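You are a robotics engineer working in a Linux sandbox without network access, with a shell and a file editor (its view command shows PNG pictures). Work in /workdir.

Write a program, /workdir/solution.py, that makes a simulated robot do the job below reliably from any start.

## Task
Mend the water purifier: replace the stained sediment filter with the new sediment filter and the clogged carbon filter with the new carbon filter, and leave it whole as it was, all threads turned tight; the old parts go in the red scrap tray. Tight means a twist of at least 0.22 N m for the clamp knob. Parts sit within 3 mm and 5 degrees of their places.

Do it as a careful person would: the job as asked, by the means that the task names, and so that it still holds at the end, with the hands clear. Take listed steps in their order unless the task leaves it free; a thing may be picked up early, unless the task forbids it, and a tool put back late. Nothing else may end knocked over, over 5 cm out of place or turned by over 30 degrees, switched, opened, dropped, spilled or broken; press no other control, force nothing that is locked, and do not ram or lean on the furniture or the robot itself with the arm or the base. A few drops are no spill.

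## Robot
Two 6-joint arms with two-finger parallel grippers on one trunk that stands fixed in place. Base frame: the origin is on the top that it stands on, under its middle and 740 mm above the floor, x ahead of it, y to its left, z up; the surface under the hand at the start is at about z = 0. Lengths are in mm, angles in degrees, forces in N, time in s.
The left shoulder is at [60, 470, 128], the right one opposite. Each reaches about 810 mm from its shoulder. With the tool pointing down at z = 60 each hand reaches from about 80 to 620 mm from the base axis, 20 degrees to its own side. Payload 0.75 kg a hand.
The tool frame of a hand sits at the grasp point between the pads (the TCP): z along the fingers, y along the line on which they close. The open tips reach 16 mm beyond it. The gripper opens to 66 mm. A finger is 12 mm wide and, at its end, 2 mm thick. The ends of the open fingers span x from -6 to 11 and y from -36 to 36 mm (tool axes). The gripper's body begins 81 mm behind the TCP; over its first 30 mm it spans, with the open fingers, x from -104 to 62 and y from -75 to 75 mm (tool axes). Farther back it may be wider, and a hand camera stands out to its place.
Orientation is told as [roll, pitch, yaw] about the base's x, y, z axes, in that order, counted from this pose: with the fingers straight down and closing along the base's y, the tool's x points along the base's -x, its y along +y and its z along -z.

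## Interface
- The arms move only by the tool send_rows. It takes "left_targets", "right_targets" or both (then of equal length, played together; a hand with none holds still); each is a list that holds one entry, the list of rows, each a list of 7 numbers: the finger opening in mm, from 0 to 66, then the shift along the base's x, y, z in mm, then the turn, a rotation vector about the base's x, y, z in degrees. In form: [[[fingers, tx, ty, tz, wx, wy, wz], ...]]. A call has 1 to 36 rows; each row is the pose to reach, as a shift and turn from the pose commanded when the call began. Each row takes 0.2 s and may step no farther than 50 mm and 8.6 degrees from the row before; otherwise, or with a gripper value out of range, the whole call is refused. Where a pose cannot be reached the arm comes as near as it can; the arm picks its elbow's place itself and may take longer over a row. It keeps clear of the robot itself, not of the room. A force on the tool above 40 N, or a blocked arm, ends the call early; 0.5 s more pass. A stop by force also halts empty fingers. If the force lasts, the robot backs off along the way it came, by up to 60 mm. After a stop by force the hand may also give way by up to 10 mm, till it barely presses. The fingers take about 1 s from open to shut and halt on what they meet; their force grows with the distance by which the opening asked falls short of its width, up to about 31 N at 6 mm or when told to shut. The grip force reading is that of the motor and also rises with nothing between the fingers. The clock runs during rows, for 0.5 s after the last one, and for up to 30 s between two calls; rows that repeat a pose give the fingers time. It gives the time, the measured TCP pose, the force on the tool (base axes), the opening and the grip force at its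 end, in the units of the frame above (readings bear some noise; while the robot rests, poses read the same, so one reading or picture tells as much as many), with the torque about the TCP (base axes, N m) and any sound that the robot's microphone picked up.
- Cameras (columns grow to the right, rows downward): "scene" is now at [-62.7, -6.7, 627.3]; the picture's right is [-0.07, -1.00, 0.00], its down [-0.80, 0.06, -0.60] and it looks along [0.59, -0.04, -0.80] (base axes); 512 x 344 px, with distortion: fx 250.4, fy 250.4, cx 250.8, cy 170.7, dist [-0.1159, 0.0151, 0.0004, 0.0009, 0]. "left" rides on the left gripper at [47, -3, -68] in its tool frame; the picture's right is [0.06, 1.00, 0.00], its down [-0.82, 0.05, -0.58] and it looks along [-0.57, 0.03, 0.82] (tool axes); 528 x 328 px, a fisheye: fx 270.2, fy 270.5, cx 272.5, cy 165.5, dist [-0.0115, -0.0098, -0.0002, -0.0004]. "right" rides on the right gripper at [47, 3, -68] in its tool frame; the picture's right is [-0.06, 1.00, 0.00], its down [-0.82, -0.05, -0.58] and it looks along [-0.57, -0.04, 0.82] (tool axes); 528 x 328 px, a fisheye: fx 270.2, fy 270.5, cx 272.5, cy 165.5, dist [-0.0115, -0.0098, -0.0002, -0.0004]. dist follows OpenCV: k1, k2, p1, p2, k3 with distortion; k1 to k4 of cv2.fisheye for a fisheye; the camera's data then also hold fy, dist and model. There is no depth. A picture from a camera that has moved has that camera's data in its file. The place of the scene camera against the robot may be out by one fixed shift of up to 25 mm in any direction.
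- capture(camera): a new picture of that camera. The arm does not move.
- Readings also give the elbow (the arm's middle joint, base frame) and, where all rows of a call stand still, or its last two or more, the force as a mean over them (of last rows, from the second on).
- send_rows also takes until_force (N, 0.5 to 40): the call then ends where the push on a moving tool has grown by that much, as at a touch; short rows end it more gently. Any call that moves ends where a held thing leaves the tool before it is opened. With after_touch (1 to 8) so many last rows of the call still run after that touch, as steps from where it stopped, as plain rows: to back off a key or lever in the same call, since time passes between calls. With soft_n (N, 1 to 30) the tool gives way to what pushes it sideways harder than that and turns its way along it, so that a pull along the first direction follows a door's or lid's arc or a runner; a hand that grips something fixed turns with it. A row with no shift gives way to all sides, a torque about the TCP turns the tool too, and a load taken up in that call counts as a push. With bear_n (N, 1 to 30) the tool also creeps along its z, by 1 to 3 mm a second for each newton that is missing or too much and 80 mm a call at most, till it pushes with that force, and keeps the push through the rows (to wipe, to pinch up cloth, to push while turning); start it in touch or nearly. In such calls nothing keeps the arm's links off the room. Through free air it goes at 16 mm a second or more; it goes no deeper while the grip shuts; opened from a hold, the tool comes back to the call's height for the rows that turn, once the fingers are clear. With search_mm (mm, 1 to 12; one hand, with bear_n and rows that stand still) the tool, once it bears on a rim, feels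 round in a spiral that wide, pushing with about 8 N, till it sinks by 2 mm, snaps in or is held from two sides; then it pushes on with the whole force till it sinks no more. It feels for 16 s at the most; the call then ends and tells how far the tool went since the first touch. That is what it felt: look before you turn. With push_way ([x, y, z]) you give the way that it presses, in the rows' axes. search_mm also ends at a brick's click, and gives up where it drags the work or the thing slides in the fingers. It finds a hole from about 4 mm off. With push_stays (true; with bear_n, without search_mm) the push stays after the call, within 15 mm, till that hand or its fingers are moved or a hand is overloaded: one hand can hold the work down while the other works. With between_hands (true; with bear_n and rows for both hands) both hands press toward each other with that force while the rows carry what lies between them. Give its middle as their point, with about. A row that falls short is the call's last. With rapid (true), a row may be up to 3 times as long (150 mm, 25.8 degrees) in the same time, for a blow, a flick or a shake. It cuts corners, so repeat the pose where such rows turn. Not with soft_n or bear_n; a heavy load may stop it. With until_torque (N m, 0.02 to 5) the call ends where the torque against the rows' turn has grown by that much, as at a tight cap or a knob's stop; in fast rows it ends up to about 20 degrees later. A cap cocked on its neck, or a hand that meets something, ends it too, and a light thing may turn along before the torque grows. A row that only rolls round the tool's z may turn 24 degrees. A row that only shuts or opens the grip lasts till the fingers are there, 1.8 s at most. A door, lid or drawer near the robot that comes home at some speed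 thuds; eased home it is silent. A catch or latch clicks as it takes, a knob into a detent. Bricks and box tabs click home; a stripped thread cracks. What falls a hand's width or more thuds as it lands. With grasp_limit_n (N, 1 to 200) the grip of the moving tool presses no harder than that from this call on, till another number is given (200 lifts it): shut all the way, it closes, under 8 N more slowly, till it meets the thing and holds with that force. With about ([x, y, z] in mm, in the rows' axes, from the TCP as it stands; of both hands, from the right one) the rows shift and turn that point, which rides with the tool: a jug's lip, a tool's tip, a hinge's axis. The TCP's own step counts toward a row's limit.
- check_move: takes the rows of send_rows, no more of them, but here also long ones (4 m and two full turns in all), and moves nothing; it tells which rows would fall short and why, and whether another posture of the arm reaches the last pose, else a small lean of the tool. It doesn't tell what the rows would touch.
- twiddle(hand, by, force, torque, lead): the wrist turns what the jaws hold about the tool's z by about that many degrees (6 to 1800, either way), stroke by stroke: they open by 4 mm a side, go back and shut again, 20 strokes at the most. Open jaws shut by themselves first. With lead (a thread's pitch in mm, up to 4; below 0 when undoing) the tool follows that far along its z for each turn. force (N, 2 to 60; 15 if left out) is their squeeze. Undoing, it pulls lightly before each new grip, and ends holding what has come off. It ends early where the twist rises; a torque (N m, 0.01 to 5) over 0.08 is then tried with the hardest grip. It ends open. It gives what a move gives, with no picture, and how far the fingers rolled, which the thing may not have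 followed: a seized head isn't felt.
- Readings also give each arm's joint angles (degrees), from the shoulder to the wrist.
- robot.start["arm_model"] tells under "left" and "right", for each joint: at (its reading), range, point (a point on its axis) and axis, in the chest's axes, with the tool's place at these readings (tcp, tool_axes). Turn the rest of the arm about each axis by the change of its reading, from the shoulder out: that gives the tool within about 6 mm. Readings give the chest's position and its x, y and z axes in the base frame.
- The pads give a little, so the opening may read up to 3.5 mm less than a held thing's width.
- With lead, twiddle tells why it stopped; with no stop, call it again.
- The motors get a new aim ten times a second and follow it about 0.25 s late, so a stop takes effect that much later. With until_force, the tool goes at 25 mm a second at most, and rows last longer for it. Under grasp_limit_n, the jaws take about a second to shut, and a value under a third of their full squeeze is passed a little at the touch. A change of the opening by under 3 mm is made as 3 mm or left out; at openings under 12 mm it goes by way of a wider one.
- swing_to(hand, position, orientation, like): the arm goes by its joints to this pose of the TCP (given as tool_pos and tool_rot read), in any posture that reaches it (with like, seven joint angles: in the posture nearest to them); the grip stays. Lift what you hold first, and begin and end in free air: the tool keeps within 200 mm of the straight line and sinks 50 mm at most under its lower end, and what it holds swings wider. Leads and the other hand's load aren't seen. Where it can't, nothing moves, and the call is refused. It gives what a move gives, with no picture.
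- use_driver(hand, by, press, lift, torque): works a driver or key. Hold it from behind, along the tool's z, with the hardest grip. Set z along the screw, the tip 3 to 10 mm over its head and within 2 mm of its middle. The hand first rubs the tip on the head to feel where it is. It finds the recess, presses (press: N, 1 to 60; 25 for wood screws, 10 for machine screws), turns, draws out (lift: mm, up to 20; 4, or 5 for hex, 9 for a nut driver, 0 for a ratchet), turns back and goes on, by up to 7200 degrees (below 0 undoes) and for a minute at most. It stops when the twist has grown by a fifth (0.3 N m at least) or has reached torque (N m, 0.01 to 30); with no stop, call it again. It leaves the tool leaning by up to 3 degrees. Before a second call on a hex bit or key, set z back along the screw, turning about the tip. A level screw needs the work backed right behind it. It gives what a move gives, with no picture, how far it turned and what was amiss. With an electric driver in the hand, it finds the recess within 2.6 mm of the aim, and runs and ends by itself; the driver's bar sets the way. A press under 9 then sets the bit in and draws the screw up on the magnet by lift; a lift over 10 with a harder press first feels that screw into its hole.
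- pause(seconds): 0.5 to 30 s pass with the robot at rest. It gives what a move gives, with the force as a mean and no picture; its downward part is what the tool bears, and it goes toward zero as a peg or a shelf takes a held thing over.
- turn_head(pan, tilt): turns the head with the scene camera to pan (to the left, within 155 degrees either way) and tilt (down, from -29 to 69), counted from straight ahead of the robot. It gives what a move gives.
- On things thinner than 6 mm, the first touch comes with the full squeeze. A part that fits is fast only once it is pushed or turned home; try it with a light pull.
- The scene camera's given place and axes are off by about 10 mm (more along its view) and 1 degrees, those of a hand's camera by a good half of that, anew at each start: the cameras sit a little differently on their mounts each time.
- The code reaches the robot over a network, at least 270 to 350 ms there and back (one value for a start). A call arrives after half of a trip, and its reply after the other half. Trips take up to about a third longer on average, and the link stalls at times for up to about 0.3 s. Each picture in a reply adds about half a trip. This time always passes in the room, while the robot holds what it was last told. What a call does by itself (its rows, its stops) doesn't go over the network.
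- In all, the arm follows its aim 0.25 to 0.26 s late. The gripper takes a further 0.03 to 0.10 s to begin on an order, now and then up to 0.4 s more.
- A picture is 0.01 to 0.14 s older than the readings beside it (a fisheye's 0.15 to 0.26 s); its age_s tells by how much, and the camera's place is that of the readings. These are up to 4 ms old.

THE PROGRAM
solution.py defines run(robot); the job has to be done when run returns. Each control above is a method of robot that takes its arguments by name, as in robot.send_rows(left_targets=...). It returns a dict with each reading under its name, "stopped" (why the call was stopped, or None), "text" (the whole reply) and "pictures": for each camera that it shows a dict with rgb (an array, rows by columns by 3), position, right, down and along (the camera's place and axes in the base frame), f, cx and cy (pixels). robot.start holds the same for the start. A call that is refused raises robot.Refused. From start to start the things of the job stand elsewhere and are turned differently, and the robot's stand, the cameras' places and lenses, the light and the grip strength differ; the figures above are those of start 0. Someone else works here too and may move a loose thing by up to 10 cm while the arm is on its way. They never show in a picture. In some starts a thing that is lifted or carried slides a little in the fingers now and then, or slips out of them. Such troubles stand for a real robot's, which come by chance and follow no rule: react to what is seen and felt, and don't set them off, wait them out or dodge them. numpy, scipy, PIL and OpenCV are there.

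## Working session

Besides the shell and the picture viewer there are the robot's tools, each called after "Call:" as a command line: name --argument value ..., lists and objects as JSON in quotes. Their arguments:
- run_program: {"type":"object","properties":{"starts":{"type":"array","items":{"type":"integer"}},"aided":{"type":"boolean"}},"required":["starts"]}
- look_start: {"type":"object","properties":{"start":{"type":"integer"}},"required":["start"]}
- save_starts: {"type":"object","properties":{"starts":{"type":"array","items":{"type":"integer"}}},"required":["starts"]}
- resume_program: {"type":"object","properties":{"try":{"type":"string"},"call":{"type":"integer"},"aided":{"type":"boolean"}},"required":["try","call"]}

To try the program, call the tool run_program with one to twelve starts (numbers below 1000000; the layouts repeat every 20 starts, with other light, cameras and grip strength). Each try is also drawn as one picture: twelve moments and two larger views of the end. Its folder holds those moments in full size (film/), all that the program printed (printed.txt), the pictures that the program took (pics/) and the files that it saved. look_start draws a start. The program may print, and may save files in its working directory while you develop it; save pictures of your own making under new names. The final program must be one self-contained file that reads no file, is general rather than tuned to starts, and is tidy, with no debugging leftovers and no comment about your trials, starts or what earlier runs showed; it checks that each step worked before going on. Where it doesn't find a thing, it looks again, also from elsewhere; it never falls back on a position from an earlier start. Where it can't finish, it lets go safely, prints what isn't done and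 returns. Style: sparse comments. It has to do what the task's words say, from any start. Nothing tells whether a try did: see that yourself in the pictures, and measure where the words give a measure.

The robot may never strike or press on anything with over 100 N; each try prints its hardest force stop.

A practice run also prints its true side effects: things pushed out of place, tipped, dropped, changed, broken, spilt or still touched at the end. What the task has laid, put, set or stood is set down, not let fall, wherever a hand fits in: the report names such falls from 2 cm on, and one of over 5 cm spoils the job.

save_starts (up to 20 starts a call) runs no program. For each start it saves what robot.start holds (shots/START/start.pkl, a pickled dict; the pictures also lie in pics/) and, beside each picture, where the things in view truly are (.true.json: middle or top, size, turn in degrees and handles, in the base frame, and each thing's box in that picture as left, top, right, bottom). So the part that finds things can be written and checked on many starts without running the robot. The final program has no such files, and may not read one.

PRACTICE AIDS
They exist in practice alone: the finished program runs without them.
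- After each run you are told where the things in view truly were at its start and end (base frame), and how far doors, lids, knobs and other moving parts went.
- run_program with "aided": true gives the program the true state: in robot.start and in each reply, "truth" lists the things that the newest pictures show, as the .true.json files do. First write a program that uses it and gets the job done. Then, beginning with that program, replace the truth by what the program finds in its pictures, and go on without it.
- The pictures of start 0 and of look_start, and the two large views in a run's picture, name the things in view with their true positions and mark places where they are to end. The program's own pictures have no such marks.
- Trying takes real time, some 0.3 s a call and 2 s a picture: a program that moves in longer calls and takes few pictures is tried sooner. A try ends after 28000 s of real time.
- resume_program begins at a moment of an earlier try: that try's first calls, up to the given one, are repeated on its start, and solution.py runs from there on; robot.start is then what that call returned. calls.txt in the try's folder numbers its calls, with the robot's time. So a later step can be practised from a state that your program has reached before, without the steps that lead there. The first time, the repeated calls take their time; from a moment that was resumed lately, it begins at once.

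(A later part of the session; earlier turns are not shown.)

View /workdir/runs/069_start77/film.png

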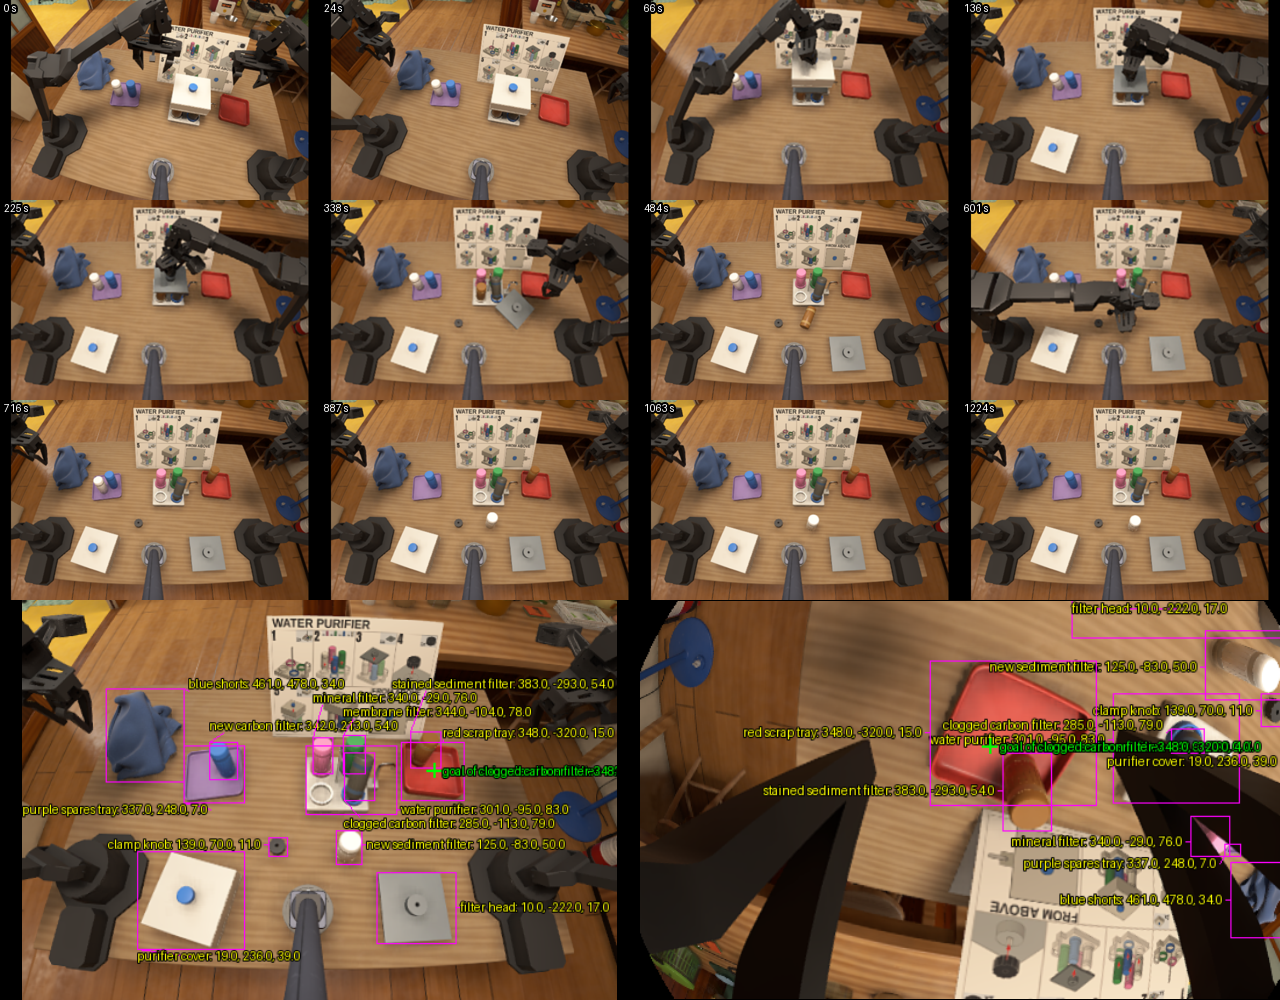

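```bash
cd /workdir; wc -l dev/p*.py; cat dev/p0_head.py dev/p1_geom.py dev/p2_pic.py dev/p3_fit.py
```

```text
   17 dev/p0_head.py
  117 dev/p1_geom.py
  141 dev/p2_pic.py
  356 dev/p3_fit.py
  117 dev/p4_parts.py
  247 dev/p5_hand.py
   77 dev/p6_a_search.py
  396 dev/p6_job.py
  376 dev/p7_steps.py
 1844 total
"""Replace the sediment and carbon filters of the water purifier.

Poses are 4 x 4 matrices in mm; angles are in degrees. The arms' readings are too coarse for this
job, so every part is measured in the hand's camera by fitting its outline to the picture.
"""
import collections
import copy
import functools
import itertools
import re

import cv2
import numpy as np
from scipy import ndimage
from scipy.optimize import least_squares
from scipy.spatial.transform import Rotation

# ---------------------------------------------------------------- geometry

X, Y, Z = np.eye(3)
DOWN, FLIP = np.diag([-1.0, 1, -1]), np.diag([1.0, -1, -1, 1])
SHOULDER = {'left': np.array([60.0, 470.0, 128.0]), 'right': np.array([60.0, -470.0, 128.0])}
OTHER = {'left': 'right', 'right': 'left'}
WRIST_TO_TCP = 199.7
ARM_SPAN = 605.9
JOINT_RANGE = np.array([-150, -95, 8, -110, 22, -165]), np.array([150, 64, 172, 110, 120, 165])
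WORK_AREA = np.array([-30.0, -540]), np.array([570.0, 540])
inv = np.linalg.inv
norm = np.linalg.norm


def rot(vector):
    return cv2.Rodrigues(np.radians(np.asarray(vector, float)))[0]


def rotvec(R):
    return np.degrees(Rotation.from_matrix(R).as_rotvec())


def pose(p=(0, 0, 0), R=None):
    T = np.eye(4)
    T[:3, 3] = p
    if R is not None:
        T[:3, :3] = R
    return T


def upright(x, y, z=0.0, yaw=0.0):
    return pose((x, y, z), rot(Z * yaw))


def shifted(T, by):
    return pose(by) @ T


def apply(T, points):
    return np.asarray(points, float) @ T[:3, :3].T + T[:3, 3]


def turned(R, centre):
    return pose(centre, R) @ pose(-centre)


def unit(v):
    return v / (norm(v, axis=-1, keepdims=True) + 1e-12)


def wrap(angle, period=360.0):
    return (angle + period / 2) % period - period / 2


def heading(v):
    return np.degrees(np.arctan2(v[1], v[0]))


def yaw_of(T):
    return heading(T[:3, 0])


def lean_of(T):
    return np.degrees(np.arccos(np.clip(T[2, 2], -1, 1)))


def align(a, b, share=1.0):
    """The smallest rotation that takes direction a to direction b, or a share of it."""
    axis = np.cross(a, b)
    return rot(unit(axis) * share * np.degrees(np.arctan2(norm(axis), np.dot(a, b))))


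def bearing(hand, p):
    return heading(np.asarray(p)[:2] - SHOULDER[hand][:2])


def pointing(yaw, tilt=0.0):
    """Fingers down, their tips swung forward by tilt along the heading yaw."""
    return rot(Z * yaw) @ rot(-Y * tilt) @ DOWN


def slack(hand, T):
    """How far the wrist is from the arm's full stretch at this tool pose."""
    return ARM_SPAN - norm(T[:3, 3] - T[:3, 2] * WRIST_TO_TCP - SHOULDER[hand])


def joints(hand, T):
    """The six joint angles of a tool pose, elbow up."""
    wrist = T[:3, 3] - T[:3, 2] * WRIST_TO_TCP - SHOULDER[hand]
    upper, crank = np.hypot(59.6, 300), np.degrees(np.arctan2(59.6, 300))
    bend = np.arccos(np.clip((wrist @ wrist - upper ** 2 - 300 ** 2) / (600 * upper), -1, 1))
    raised = np.arctan2(norm(wrist[:2]), wrist[2]) - np.arctan2(300 * np.sin(bend), upper + 300 * np.cos(bend))
    forearm = rot(Z * heading(wrist)) @ rot(Y * np.degrees(raised + bend))
    return np.array([heading(wrist), np.degrees(raised) - crank, np.degrees(bend) + crank,
                     *Rotation.from_matrix(forearm.T @ T[:3, :3]).as_euler('ZYZ', degrees=True)])


def tool_at(hand, q):
    upper = rot(Z * q[0]) @ rot(Y * q[1])
    forearm = upper @ rot(Y * q[2])
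    R = forearm @ rot(Z * q[3]) @ rot(Y * q[4]) @ rot(Z * q[5])
    return pose(SHOULDER[hand] + upper @ [59.6, 0, 300] + forearm[:, 2] * 300 + R[:, 2] * WRIST_TO_TCP, R)


def spin_of(hand, T):
    """The tool's turn about the vertical, counted from the arm's own plane."""
    flat = align(T[:3, 2], -Z) @ T[:3, :3]
    return wrap(heading(-flat[:, 0]) - bearing(hand, T[:3, 3] - T[:3, 2] * WRIST_TO_TCP))


def between(hand, A, B, share):
    """A pose on the straight way from A to B that keeps the wrist within its range."""
    p, z = A[:3, 3] + (B[:3, 3] - A[:3, 3]) * share, align(A[:3, 2], B[:3, 2], share) @ A[:3, 2]
    first, last = (bearing(hand, T[:3, 3] - T[:3, 2] * WRIST_TO_TCP) + spin_of(hand, T) for T in (A, B))
    return pose(p, align(-Z, z) @ pointing(first + (last - first) * share))


# ---------------------------------------------------------------- pictures

# Hue and its tolerance, then the ranges of saturation and of brightness.
TINTS = {'blue': (214, 14, 0.3, 1, 0.12, 1), 'red': (2, 9, 0.33, 1, 0.2, 1), 'purple': (290, 32, 0.15, 0.5, 0.25, 1),
         'green': (132, 25, 0.25, 1, 0.08, 1), 'pink': (322, 22, 0.14, 0.7, 0.2, 1), 'brown': (27, 12, 0.3, 1, 0.08, 1),
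         'white': (0, 180, 0, 0.2, 0.5, 1), 'grey': (0, 180, 0, 0.22, 0.14, 0.9), 'dark': (0, 180, 0, 0.34, 0, 0.6),
         'soot': (0, 180, 0, 0.34, 0.08, 0.85)}
UNKNOWN = 0.35


class Picture:
    def __init__(self, data):
        self.rgb = data['rgb'].astype(np.float32)
        self.smooth = cv2.GaussianBlur(self.rgb, (0, 0), 0.8)
        self.focal = np.array([data['f'], data['fy']])
        self.centre = np.array([data['cx'], data['cy']])
        self.dist = np.asarray(data['dist'], float)
        self.fisheye = data['model'] == 'fisheye'
        u, _, vt = np.linalg.svd(np.array([data['right'], data['down'], data['along']]).T)
        self.pose = pose(data['position'], u @ vt)
        self.size = self.rgb.shape[1::-1]
        cols, rows = np.meshgrid(np.arange(self.size[0]), np.arange(self.size[1]))
        radius = np.hypot(cols - self.centre[0], rows - self.centre[1])
        self.clear = (cols > 2) & (rows > 2) & (cols < self.size[0] - 3) & (rows < self.size[1] - 3)
        if self.fisheye:
            self.clear &= radius < 268

    def altered(self, **changes):
        other = copy.copy(self)
        vars(other).update({'tints': self.tints, **changes})
        vars(other).pop('edge_maps', None)
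        return other

    def shrunk(self, scale):
        shrink = lambda image: cv2.resize(image.astype(np.float32), None, fx=scale, fy=scale, interpolation=cv2.INTER_AREA)
        clear = shrink(self.clear) > 0.9
        return self.altered(rgb=shrink(self.rgb), smooth=shrink(self.smooth), tints=np.array([shrink(tint) for tint in self.tints]),
                            clear=clear, size=clear.shape[::-1], focal=self.focal * scale, centre=(self.centre + 0.5) * scale - 0.5)

    def warmth(self):
        """The picture without its shading, in which a white thing shows only its silhouette."""
        warm = 100 + 120 * (self.smooth[..., [0] * 3] - self.smooth[..., [2] * 3]) / (self.smooth.max(-1, keepdims=True) + 15)
        return self.altered(rgb=warm, smooth=warm)

    def changes(self, before):
        """The picture with only what differs from an earlier one."""
        change = np.log((self.smooth + 15) / (before.smooth + 15))
        changed = ndimage.binary_opening(norm(change - np.median(change, (0, 1)), axis=-1) > 0.2, np.ones((3, 3)))
        changed = ndimage.binary_dilation(changed, iterations=6)
        return self.altered(tints=self.tints * changed, clear=self.clear & changed)

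    def project(self, P):
        """Camera frame to pixels."""
        k = self.dist
        if self.fisheye:
            r = np.hypot(P[..., 0], P[..., 1]) + 1e-9
            angle = np.arctan2(r, P[..., 2])
            t = np.minimum(angle, 1.4) ** 2
            gain = angle * (1 + t * (k[0] + t * (k[1] + t * (k[2] + t * k[3])))) / r
        else:
            depth = np.maximum(P[..., 2], 1.0)
            t = np.minimum((P[..., 0] ** 2 + P[..., 1] ** 2) / depth ** 2, 3.0)
            gain = (1 + t * (k[0] + t * (k[1] + t * k[4]))) / depth
        return P[..., :2] * gain[..., None] * self.focal + self.centre

    def rays(self, pixels):
        """Pixels to unit directions in the camera frame."""
        xy = (np.asarray(pixels, float) - self.centre) / self.focal
        seen = norm(xy, axis=-1) + 1e-9
        k = self.dist if self.fisheye else self.dist[[0, 1, 4, 4]] * [1, 1, 1, 0]
        r = seen
        for _ in range(12):
            t = r * r
            r = seen / (1 + t * (k[0] + t * (k[1] + t * (k[2] + t * k[3]))))
        angle = r if self.fisheye else np.arctan(r)
        return np.concatenate([xy * (np.sin(angle) / seen)[..., None], np.cos(angle)[..., None]], -1)

    def shows(self, uv):
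        cols = np.clip(np.rint(uv[..., 0]).astype(int), 0, self.size[0] - 1)
        rows = np.clip(np.rint(uv[..., 1]).astype(int), 0, self.size[1] - 1)
        return self.clear[rows, cols]

    def colours(self, uv):
        flat = np.asarray(uv, np.float32).reshape(len(uv), -1, 2)
        found = cv2.remap(self.smooth, flat, None, cv2.INTER_LINEAR, borderMode=cv2.BORDER_REPLICATE)
        return found.reshape(*np.shape(uv)[:-1], 3)

    def outline(self, points, tangents):
        """Pixels and picture normals of edge points given in the camera frame."""
        uv = self.project(points)
        along = unit(self.project(points + 0.2 * tangents) - uv)
        return uv, along[:, ::-1] * [1, -1]

    def crossings(self, uv, normals, reach, sign=0):
        """Offsets and strengths (0 to 1) of the picture's edges along each normal."""
        steps = np.arange(-reach - 1, reach + 1.01, 0.5)
        line = uv[:, None] + steps[:, None] * normals[:, None]
        aside = normals[:, None, ::-1] * [1.5, -1.5]
        profile = (self.colours(line) + self.colours(line + aside) + self.colours(line - aside)) / 3
        change = profile[:, 2:] - profile[:, :-2]
        slope = norm(change, axis=-1)
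        slope[np.reshape(sign, (-1, 1)) * change.sum(-1) < 0] = 0
        before, at, after = slope[:, :-2], slope[:, 1:-1], slope[:, 2:]
        peak = (at >= before) & (at > after) & self.shows(line[:, 2:-2])
        offsets = steps[2:-2] + 0.25 * (before - after) / np.minimum(before - 2 * at + after, -1e-6) * peak
        contrast = np.maximum(at - 1.5, 0) / (profile[:, 2:-2].mean(-1) + 30)
        return offsets, peak * contrast / (contrast + 0.08)

    def tints(self):
        """How well each pixel matches each tint, from 0 to 1."""
        hue, saturation, value = cv2.split(cv2.cvtColor(self.smooth / 255, cv2.COLOR_RGB2HSV))
        saturation = saturation * np.minimum(value / 0.15, 1)
        beyond = [np.max([(np.abs(wrap(hue - middle)) - tolerance) / 10, (pale - saturation) / 0.08,
                          (saturation - deep) / 0.08, (dark - value) / 0.1, (value - bright) / 0.12], 0)
                  for middle, tolerance, pale, deep, dark, bright in TINTS.values()]
        glare = self.smooth.min(-1) > 235
        return np.where(self.clear, np.clip(1 - np.array(beyond), UNKNOWN * glare, 1), UNKNOWN)

    def sample(self, maps, layers, points):
        """Values of stacked maps at points given in the camera frame."""
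        uv = np.rint(self.project(points.astype(np.float32))).astype(int)
        return maps[layers, np.clip(uv[..., 1], 0, self.size[1] - 1), np.clip(uv[..., 0], 0, self.size[0] - 1)]

    def edge_maps(self):
        """Nearness to an edge, for each of eight directions of its normal."""
        soft = cv2.GaussianBlur(self.rgb, (0, 0), 1.2)
        dx, dy = (cv2.Sobel(soft, cv2.CV_32F, i, 1 - i, scale=1 / 8) for i in (1, 0))
        light = soft.mean(-1) + 30
        maps = []
        for a in np.arange(8) * np.pi / 8:
            across = norm(dx * np.cos(a) + dy * np.sin(a), axis=-1)
            along = norm(dy * np.cos(a) - dx * np.sin(a), axis=-1)
            contrast = (np.maximum(across - 1.5 * along - 1.0, 0) / light).astype(np.float32)
            strength = contrast / (contrast + 0.06) * self.clear
            strength = cv2.GaussianBlur(cv2.dilate(strength, np.ones((3, 3))), (0, 0), 1.5)
            maps.append(np.where(self.clear, strength, 0.2))
        return np.array(maps, np.float32)


# ---------------------------------------------------------------- outline fitting

def line(a, b, spacing):
    a, b = np.asarray(a, float), np.asarray(b, float)
    n = max(2, int(norm(b - a) / spacing))
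    return a + (b - a) * ((np.arange(n) + 0.5) / n)[:, None], np.tile(unit(b - a), (n, 1))


def stack(edges):
    return tuple(np.vstack(column) for column in zip(*edges))


class Cylinder:
    def __init__(self, radius, z0, z1, at=(0, 0), edges='top side foot', solid=True):
        self.radius, self.z0, self.z1, self.edges, self.solid = radius, z0, z1, edges, solid
        self.at = np.array([*at, 0.0])

    def rim(self, z, n=24):
        a = np.arange(n) * 2 * np.pi / n
        out = np.stack([np.cos(a), np.sin(a), 0 * a], 1)
        return self.at + self.radius * out + Z * z, np.cross(Z, out)

    def corners(self):
        return np.vstack([self.rim(self.z0)[0], self.rim(self.z1)[0]])

    def gap(self, points):
        return norm((points - self.at)[..., :2], axis=-1) - self.radius

    def outline(self, eye):
        n = int(max(12, 2.2 * self.radius))
        parts = []
        for name, z, facing in (('top', self.z1, 0), ('foot', self.z0, 0), ('back', self.z1, -1), ('front', self.z0, 1), ('front', self.z1, 1)):
            if name in self.edges:
                points, tangents = self.rim(z, n)
                shown = facing * ((points - self.at) * (eye - points))[:, :2].sum(1) >= 0
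                parts.append((points[shown], tangents[shown]))
        toward = eye - self.at
        distance = norm(toward[:2])
        if 'side' in self.edges and distance > self.radius + 2:
            for side in (1, -1):
                a = np.arctan2(toward[1], toward[0]) + side * np.arccos(self.radius / distance)
                p = self.at + self.radius * np.array([np.cos(a), np.sin(a), 0])
                parts.append(line(p + Z * self.z0, p + Z * self.z1, 4.0))
        return parts

    def crossing(self, points, rays):
        p, d = (points - self.at)[:, :2], rays[:, :2]
        a, b = (d * d).sum(1) + 1e-9, (p * d).sum(1)
        root = np.sqrt(np.maximum(b * b - a * ((p * p).sum(1) - (self.radius - 0.3) ** 2), 0))
        return (-b - root) / a, (-b + root) / a


class Box:
    def __init__(self, half, z0, z1, at=(0, 0), edges='top side foot', solid=True, chamfer=3.0):
        self.half, self.z0, self.z1, self.edges, self.solid = np.ones(2) * half, z0, z1, edges, solid
        self.at, self.chamfer = np.array([*at, 0.0]), chamfer

    @property
    def plan(self):
        return self.at + np.array([[1, 1, 0], [-1, 1, 0], [-1, -1, 0], [1, -1, 0]]) * [*self.half, 0]

    def corners(self):
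        return np.array([a + (b - a) * s + Z * z for a, b in zip(self.plan, np.roll(self.plan, 1, 0))
                         for s in np.arange(0, 1, 0.1) for z in (self.z0, self.z1)])

    def gap(self, points):
        return norm(np.maximum(np.abs((points - self.at)[..., :2]) - self.half, 0), axis=-1)

    def outline(self, eye):
        parts = []
        for a, b in zip(self.plan, np.roll(self.plan, -1, 0)):
            cut = unit(b - a) * self.chamfer
            for z, name in ((self.z1, 'top'), (self.z0, 'foot')):
                if name in self.edges or (name == 'top' and 'back' in self.edges and np.cross(b - a, eye - a)[2] > 0):
                    parts.append(line(a + cut + Z * z, b - cut + Z * z, 4.0 if name == 'top' else 7.0))
            if 'side' in self.edges:
                parts.append(line(a + Z * self.z0, a + Z * self.z1, 6.0))
        return parts

    def crossing(self, points, rays):
        p, d = (points - self.at)[:, :2], rays[:, :2] + 1e-9
        a, b = (0.3 - self.half - p) / d, (self.half - 0.3 - p) / d
        return np.minimum(a, b).max(1), np.maximum(a, b).min(1)


class Model:
    """Solids and coloured spots about an origin at the thing's foot. It looks alike after a turn by period.

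    The edges of its sole matter only once it has fallen. If hollow, it has too many inside to tell apart.
    """

    def __init__(self, shapes, spots, period, sole=(), hollow=False):
        self.shapes, self.spots, self.period, self.sole, self.hollow = shapes, spots, period, sole, hollow
        self.corners = np.vstack([shape.corners() for shape in shapes])
        self.radius, self.height = norm(self.corners[:, :2], axis=1).max(), self.corners[:, 2].max()
        self.middle, self.squat = Z * self.height / 2, not period and self.height < 2 * self.radius

    def stance(self, foot, lean):
        """The pose in which it rests over a point, leaning by so much."""
        R = rot(Y * lean)
        return pose(foot - R @ self.middle * [1, 1, 0] - Z * (self.corners @ R[2]).min(), R)

    def ends(self, T):
        """The pose, and the same place with the ends swapped."""
        return [T, T @ pose(Z * self.height) @ FLIP]

    def levelled(self, T):
        """The lean of a squat thing hardly shows, so it is taken to lie flat or on its side."""
        z = T[:3, 2]
        axis = unit(z * Z if abs(z[2]) > 0.7 else z - z * Z)
        return turned(align(z, axis), apply(T, self.middle)) @ T if self.squat else T

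    def summit(self, T):
        return np.array([*apply(T, self.middle)[:2], apply(T, self.corners)[:, 2].max()])

    def sunk(self, T):
        """How far it is to be raised to rest on the table, unless it seems to lie on something."""
        lowest = apply(T, self.corners)[:, 2].min()
        return -lowest if lowest < 10 else 0.0

    def whole(self):
        return Model([*self.shapes, *self.sole], self.spots, self.period, hollow=self.hollow)

    def joined(self, other, at):
        shapes = [copy.copy(shape) for shape in other.shapes]
        for shape in shapes:
            shape.at, shape.z0, shape.z1 = shape.at + [*at[:2], 0], shape.z0 + at[2], shape.z1 + at[2]
        return Model(self.shapes + shapes, self.spots + [(tint, points + at) for tint, points in other.spots], self.period)

    def visible(self, points, eye):
        rays = eye - points + 1e-9
        seen = np.ones(len(points), bool)
        for shape in self.shapes:
            if shape.solid:
                first, last = shape.crossing(points, rays)
                low, high = np.sort([(z - points[:, 2]) / rays[:, 2] for z in (shape.z0 + 0.3, shape.z1 - 0.3)], 0)
                seen &= np.maximum(np.maximum(first, low), 0) >= np.minimum(np.minimum(last, high), 1)
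        return seen

    def edges(self, eye):
        """Points and tangents of the edges that can be seen from eye."""
        points, tangents = stack(edge for shape in self.shapes for edge in shape.outline(eye))
        seen = self.visible(points, eye)
        return points[seen], tangents[seen]

    def dots(self, eye):
        """The spots that can be seen from eye, and for each the index of its tint."""
        points = np.vstack([points for _, points in self.spots])
        tints = np.concatenate([[list(TINTS).index(tint)] * len(points) for tint, points in self.spots])
        seen = self.visible(points, eye)
        return points[seen], tints[seen]


def hide(picture, polygon, margin=3):
    mask = np.zeros(picture.clear.shape, np.uint8)
    corners = [np.rint(np.clip(polygon, -2000, 2000)).astype(np.int32)]
    cv2.fillPoly(mask, corners, 1)
    cv2.polylines(mask, corners, True, 1, 2 * margin)
    picture.clear = picture.clear & (mask == 0)


def hide_hull(picture, points):
    hide(picture, cv2.convexHull(picture.project(points).astype(np.float32))[:, 0])


def hide_shapes(picture, shapes, T):
    for shape in shapes:
        hide_hull(picture, apply(T, shape.corners()))


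def nudged(T, step):
    return T @ pose(step[:3], rot(step[3:]))


def difference(A, B):
    D = inv(A) @ B
    return np.concatenate([D[:3, 3], rotvec(D[:3, :3])])


def refine(picture, edges, T, prior, spread, reaches=(7, 4, 2.5, 2), sign=0):
    """Pull the pose T (camera frame) onto the picture's edges. Gives it, its share of matched edge and their count."""
    weight = 1 / np.asarray(spread, float) ** 2
    for reach in reaches:
        points, tangents = edges(inv(T)[:3, 3])
        uv, normals = picture.outline(apply(T, points), tangents @ T[:3, :3].T)
        shown = picture.shows(uv)
        if shown.sum() < 8:
            return T, 0.0, 0
        points, uv, normals = points[shown], uv[shown], normals[shown]
        offsets, strengths = picture.crossings(uv, normals, reach, sign)
        index = np.arange(len(uv))
        for width in (reach * 0.7, reach * 0.45, reach * 0.3):
            moved = ((picture.project(apply(T, points)) - uv) * normals).sum(1)
            slopes = np.stack([((picture.project(apply(nudged(T, step), points)) - uv) * normals).sum(1) - moved
                               for step in np.eye(6) * 0.05], 1) / 0.05
            gaps = offsets - moved[:, None]
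            votes = strengths / (1 + (gaps / width) ** 2)
            best = votes.argmax(1)
            gap, strength = gaps[index, best], strengths[index, best]
            trust = strength / (1 + (gap / width) ** 2) ** 2 / max(width, 1.0) ** 2
            T = nudged(T, np.linalg.solve(slopes.T @ (slopes * trust[:, None]) + np.diag(weight),
                                          slopes.T @ (trust * gap) - weight * difference(prior, T)))
    matched = np.minimum(strength / 0.45, 1) * np.exp(-0.5 * (gap / 1.0) ** 2)
    return T, matched.mean(), len(matched)


def slide(picture, edges, T, window, keep):
    """The best shifts of the outline across the picture, as (score, pose)."""
    points, tangents = edges(inv(T)[:3, 3])
    placed = apply(T, points)
    uv, normals = picture.outline(placed, tangents @ T[:3, :3].T)
    near = (placed[:, 2] > 0) & (np.abs(uv - np.divide(picture.size, 2)) < np.divide(picture.size, 2) + window).all(1)
    if near.sum() < 8:
        return []
    uv, normals = uv[near], normals[near]
    way = np.rint(np.arctan2(normals[:, 1], normals[:, 0]) / np.pi * 8).astype(int) % 8
    steps = np.arange(-window, window + 1, 2)
    cols, rows = (np.clip(np.rint(uv[:, i, None] + steps).astype(int), 0, picture.size[i] - 1) for i in (0, 1))
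    score = (picture.edge_maps[way[:, None, None], rows[:, :, None], cols[:, None, :]] - 0.2).sum(0) / np.sqrt(len(uv))
    peaks = np.argwhere(score == ndimage.maximum_filter(score, 5))
    middle = np.median(uv, 0)
    found = []
    for r, c in sorted(peaks, key=lambda rc: -score[tuple(rc)])[:keep]:
        turn = align(picture.rays(middle), picture.rays(middle + steps[[c, r]]))
        found.append((score[r, c], pose(R=turn) @ T))
    return found


def steps(limit, step):
    n = int(np.ceil(limit / step - 0.3))
    return np.linspace(-limit, limit, 2 * n + 1) if n > 0 else np.zeros(1)


def sweep(picture, model, camera, guess, radius, lift, turn, keep, edges=True):
    """Try the guess shifted on a grid and turned about the vertical. Gives the best few as (score, pose)."""
    middle, level = apply(guess, model.middle), abs(guess[2, 2]) > 0.999
    grain = (3 if edges else 6) * norm(apply(camera @ guess, Z * model.height)) / picture.focal[0]
    across = steps(radius, grain)
    shifts = np.stack(np.meshgrid(across, across, steps(lift, 2 * grain), indexing='ij'), -1)
    places = middle[:2] + shifts[..., :2]
    inside = ((places > WORK_AREA[0]) & (places < WORK_AREA[1])).all(-1)
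    offsets = (shifts @ camera[:3, :3].T)[..., None, :]
    period, lever = (model.period, model.radius) if level else (360, max(model.radius, model.height / 2))
    poses = [turned(rot(Z * yaw), middle) @ guess
             for yaw in steps(min(turn, period / 2), np.degrees(grain / lever) * (1.5 if edges else 2.5))]
    scores = []
    for T in camera @ poses:
        points, tints = model.dots(inv(T)[:3, 3])
        thin = slice(None, None, len(points) // 50 + 1)
        score = 0.5 * picture.sample(picture.tints, tints[thin], apply(T, points[thin]) + offsets).mean(-1)
        if edges:
            points, tangents = model.edges(inv(T)[:3, 3])
            uv, normals = picture.outline(apply(T, points), tangents @ T[:3, :3].T)
            near = np.flatnonzero((np.abs(uv - picture.centre) < picture.centre + 40).all(1))
            near = near[::len(near) // 130 + 1]
            ways = np.rint(np.arctan2(normals[near, 1], normals[near, 0]) / np.pi * 8).astype(int) % 8
            score += picture.sample(picture.edge_maps, ways, apply(T, points[near]) + offsets).sum(-1) / max(len(near), 30)
        score *= inside
        scores.append(ndimage.gaussian_filter(score, 0 if edges else 1))
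    scores = np.array(scores)
    peaks = np.argwhere(scores == ndimage.maximum_filter(scores, 5))
    return [(scores[tuple(i)], shifted(poses[i[0]], shifts[tuple(i[1:])]))
            for i in peaks[np.argsort(-scores[tuple(peaks.T)])[:keep]]]


Fit = collections.namedtuple('Fit', 'pose share tint')


def judge(picture, model, guess, spread, reaches=(5, 3.5, 2.5, 2)):
    """Refine a guess in the camera frame. Gives the pose and the shares of matched edge and tint."""
    T, share, count = refine(picture, model.edges, guess, guess, spread, reaches)
    points, tints = model.dots(inv(T)[:3, 3])
    shown = picture.shows(picture.project(apply(T, points)))
    tint = picture.sample(picture.tints, tints[shown], apply(T, points[shown])).mean() if shown.sum() > 2 else 0.0
    return Fit(T, share * min(count / 30, 1), tint)


def merit(fit):
    return fit.share + 0.5 * fit.tint


def suited(picture, model, T):
    return picture.warmth() if model.hollow and inv(T)[2, 3] < 0 else picture


def locate(picture, model, camera, guess, radius, lift, turn, lean):
    """Search a picture for a thing near a guess. Gives the best fit."""
    picture = suited(picture, model, camera @ guess)
    guesses = [guess]
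    near = 25 * norm(apply(camera @ guess, Z * model.height)) / picture.focal[0]
    if radius > near:
        guesses = [T for _, T in sweep(picture, model, camera, guess, radius, 0, turn, 3, edges=False)] + guesses
    starts = [start for T in guesses for start in sweep(picture, model, camera, T, min(radius, near), lift, turn, 2)]
    spread = [15, 15, lift + 1, lean, lean, max(lean, 5) if model.period else 0.01]
    reaches = (9, 6, 4, 2.5, 2) if lean > 5 else (5, 3.5, 2.5, 2)
    return max((judge(picture, model, camera @ T, spread, reaches) for _, T in sorted(starts, key=lambda start: -start[0])[:4]), key=merit)


def coarse(picture, model, T, radius=24):
    """The picture, shrunk so that the thing at this pose has about this radius in pixels."""
    return picture.shrunk(min(radius * norm(apply(T, model.middle)) / max(model.radius, model.height / 2) / picture.focal[0], 1))


def appraise(picture, model, T):
    """Fit a rough pose in the camera frame. Gives the fit and its credit, below 0 if the picture speaks against it."""
    spread = [10, 10, 10, 8, 8, 6] if model.period else [10, 10, 10, 4, 4, 0.01]
    picture = suited(picture, model, T)
    small = coarse(picture, model, T)
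    T, share, _ = judge(picture, model, judge(small, model, T, spread).pose, spread)
    eye = inv(T)[:3, 3]
    cells = np.unique(np.rint(small.project(apply(T, model.edges(eye)[0])) / 1.7), axis=0) * 1.7
    points, tints = model.dots(eye)
    inside, tint = small.sample(small.tints, tints, apply(T, points)).mean(), np.bincount(tints).argmax()
    colour = np.median(small.colours(small.project(apply(T, points[tints == tint]))), 0)
    body = np.zeros(small.clear.shape, np.uint8)
    cv2.fillConvexPoly(body, cv2.convexHull(np.rint(small.project(apply(T, model.corners))).astype(np.int32)), 1)
    around = (np.abs(ndimage.distance_transform_edt(1 - body) - 4) < 2) & small.clear
    alike = np.exp(-(norm(np.log((small.smooth[around] + 15) / (colour + 15)), axis=-1) / 0.6) ** 2)
    outside = small.tints[tint][around] @ alike / (around.sum() + 100)
    return T, (share - 0.5) * small.shows(cells).sum() / np.sqrt(100 * len(cells)) + 0.6 * (inside - UNKNOWN - outside)


TIP_NEAR, TIP_FAR = np.array([8.69, 0.1, 16.08]), np.array([-1.49, -0.04, 15.91])
FINGER_INSIDE, FINGER_OUTSIDE = np.array([-0.364, 0.101, -1]), np.array([0.18, 0.509, -1])


def finger_outline(opening):
    parts = [line(TIP_NEAR + 20 * FINGER_OUTSIDE, TIP_NEAR + 1.5 * FINGER_OUTSIDE, 1.5),
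             line(TIP_NEAR - X, TIP_FAR + X, 1.0),
             line(TIP_FAR + 1.5 * FINGER_INSIDE, TIP_FAR + 45 * FINGER_INSIDE, 2.5)]
    points, tangents = stack(parts)
    points = points + Y * opening / 2
    return np.vstack([points, points * [1, -1, 1]]), np.vstack([tangents, tangents * [-1, 1, -1]])


def hide_fingers(picture, tool, opening):
    knuckle = TIP_NEAR + 19 * FINGER_OUTSIDE
    path = [knuckle + Y * 250, knuckle + Y * 60, knuckle, TIP_NEAR, TIP_FAR, TIP_FAR + 80 * FINGER_INSIDE]
    points = np.vstack([np.linspace(a, b, 8) for a, b in zip(path, path[1:])]) + Y * opening / 2
    for side in (1, -1):
        uv = picture.project(apply(tool, points * [1, side, 1]))
        border = picture.centre[0] + side * 400
        hide(picture, np.vstack([uv, [uv[-1, 0], 400], [border, 400], [border, uv[0, 1]]]))


def find_fingers(picture, nominal, opening):
    """The tool's true pose in its camera's frame, from the fingers' outline."""
    edges = lambda eye: finger_outline(opening)
    nominal = nominal @ pose(X * 2.7)
    guesses = [shifted(nominal, Z * depth) for depth in (-14, -7, 0, 7, 14)]
    starts = sorted((s for guess in guesses for s in slide(picture, edges, guess, 36, 2)), key=lambda s: -s[0])
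    fits = [refine(picture, edges, pose(T[:3, 3], nominal[:3, :3]), nominal, [5, 5, 7, 0.3, 0.3, 0.4], sign=-1)
            for _, T in starts[:4]]
    return max(fits, key=lambda fit: fit[1])[:2]
```

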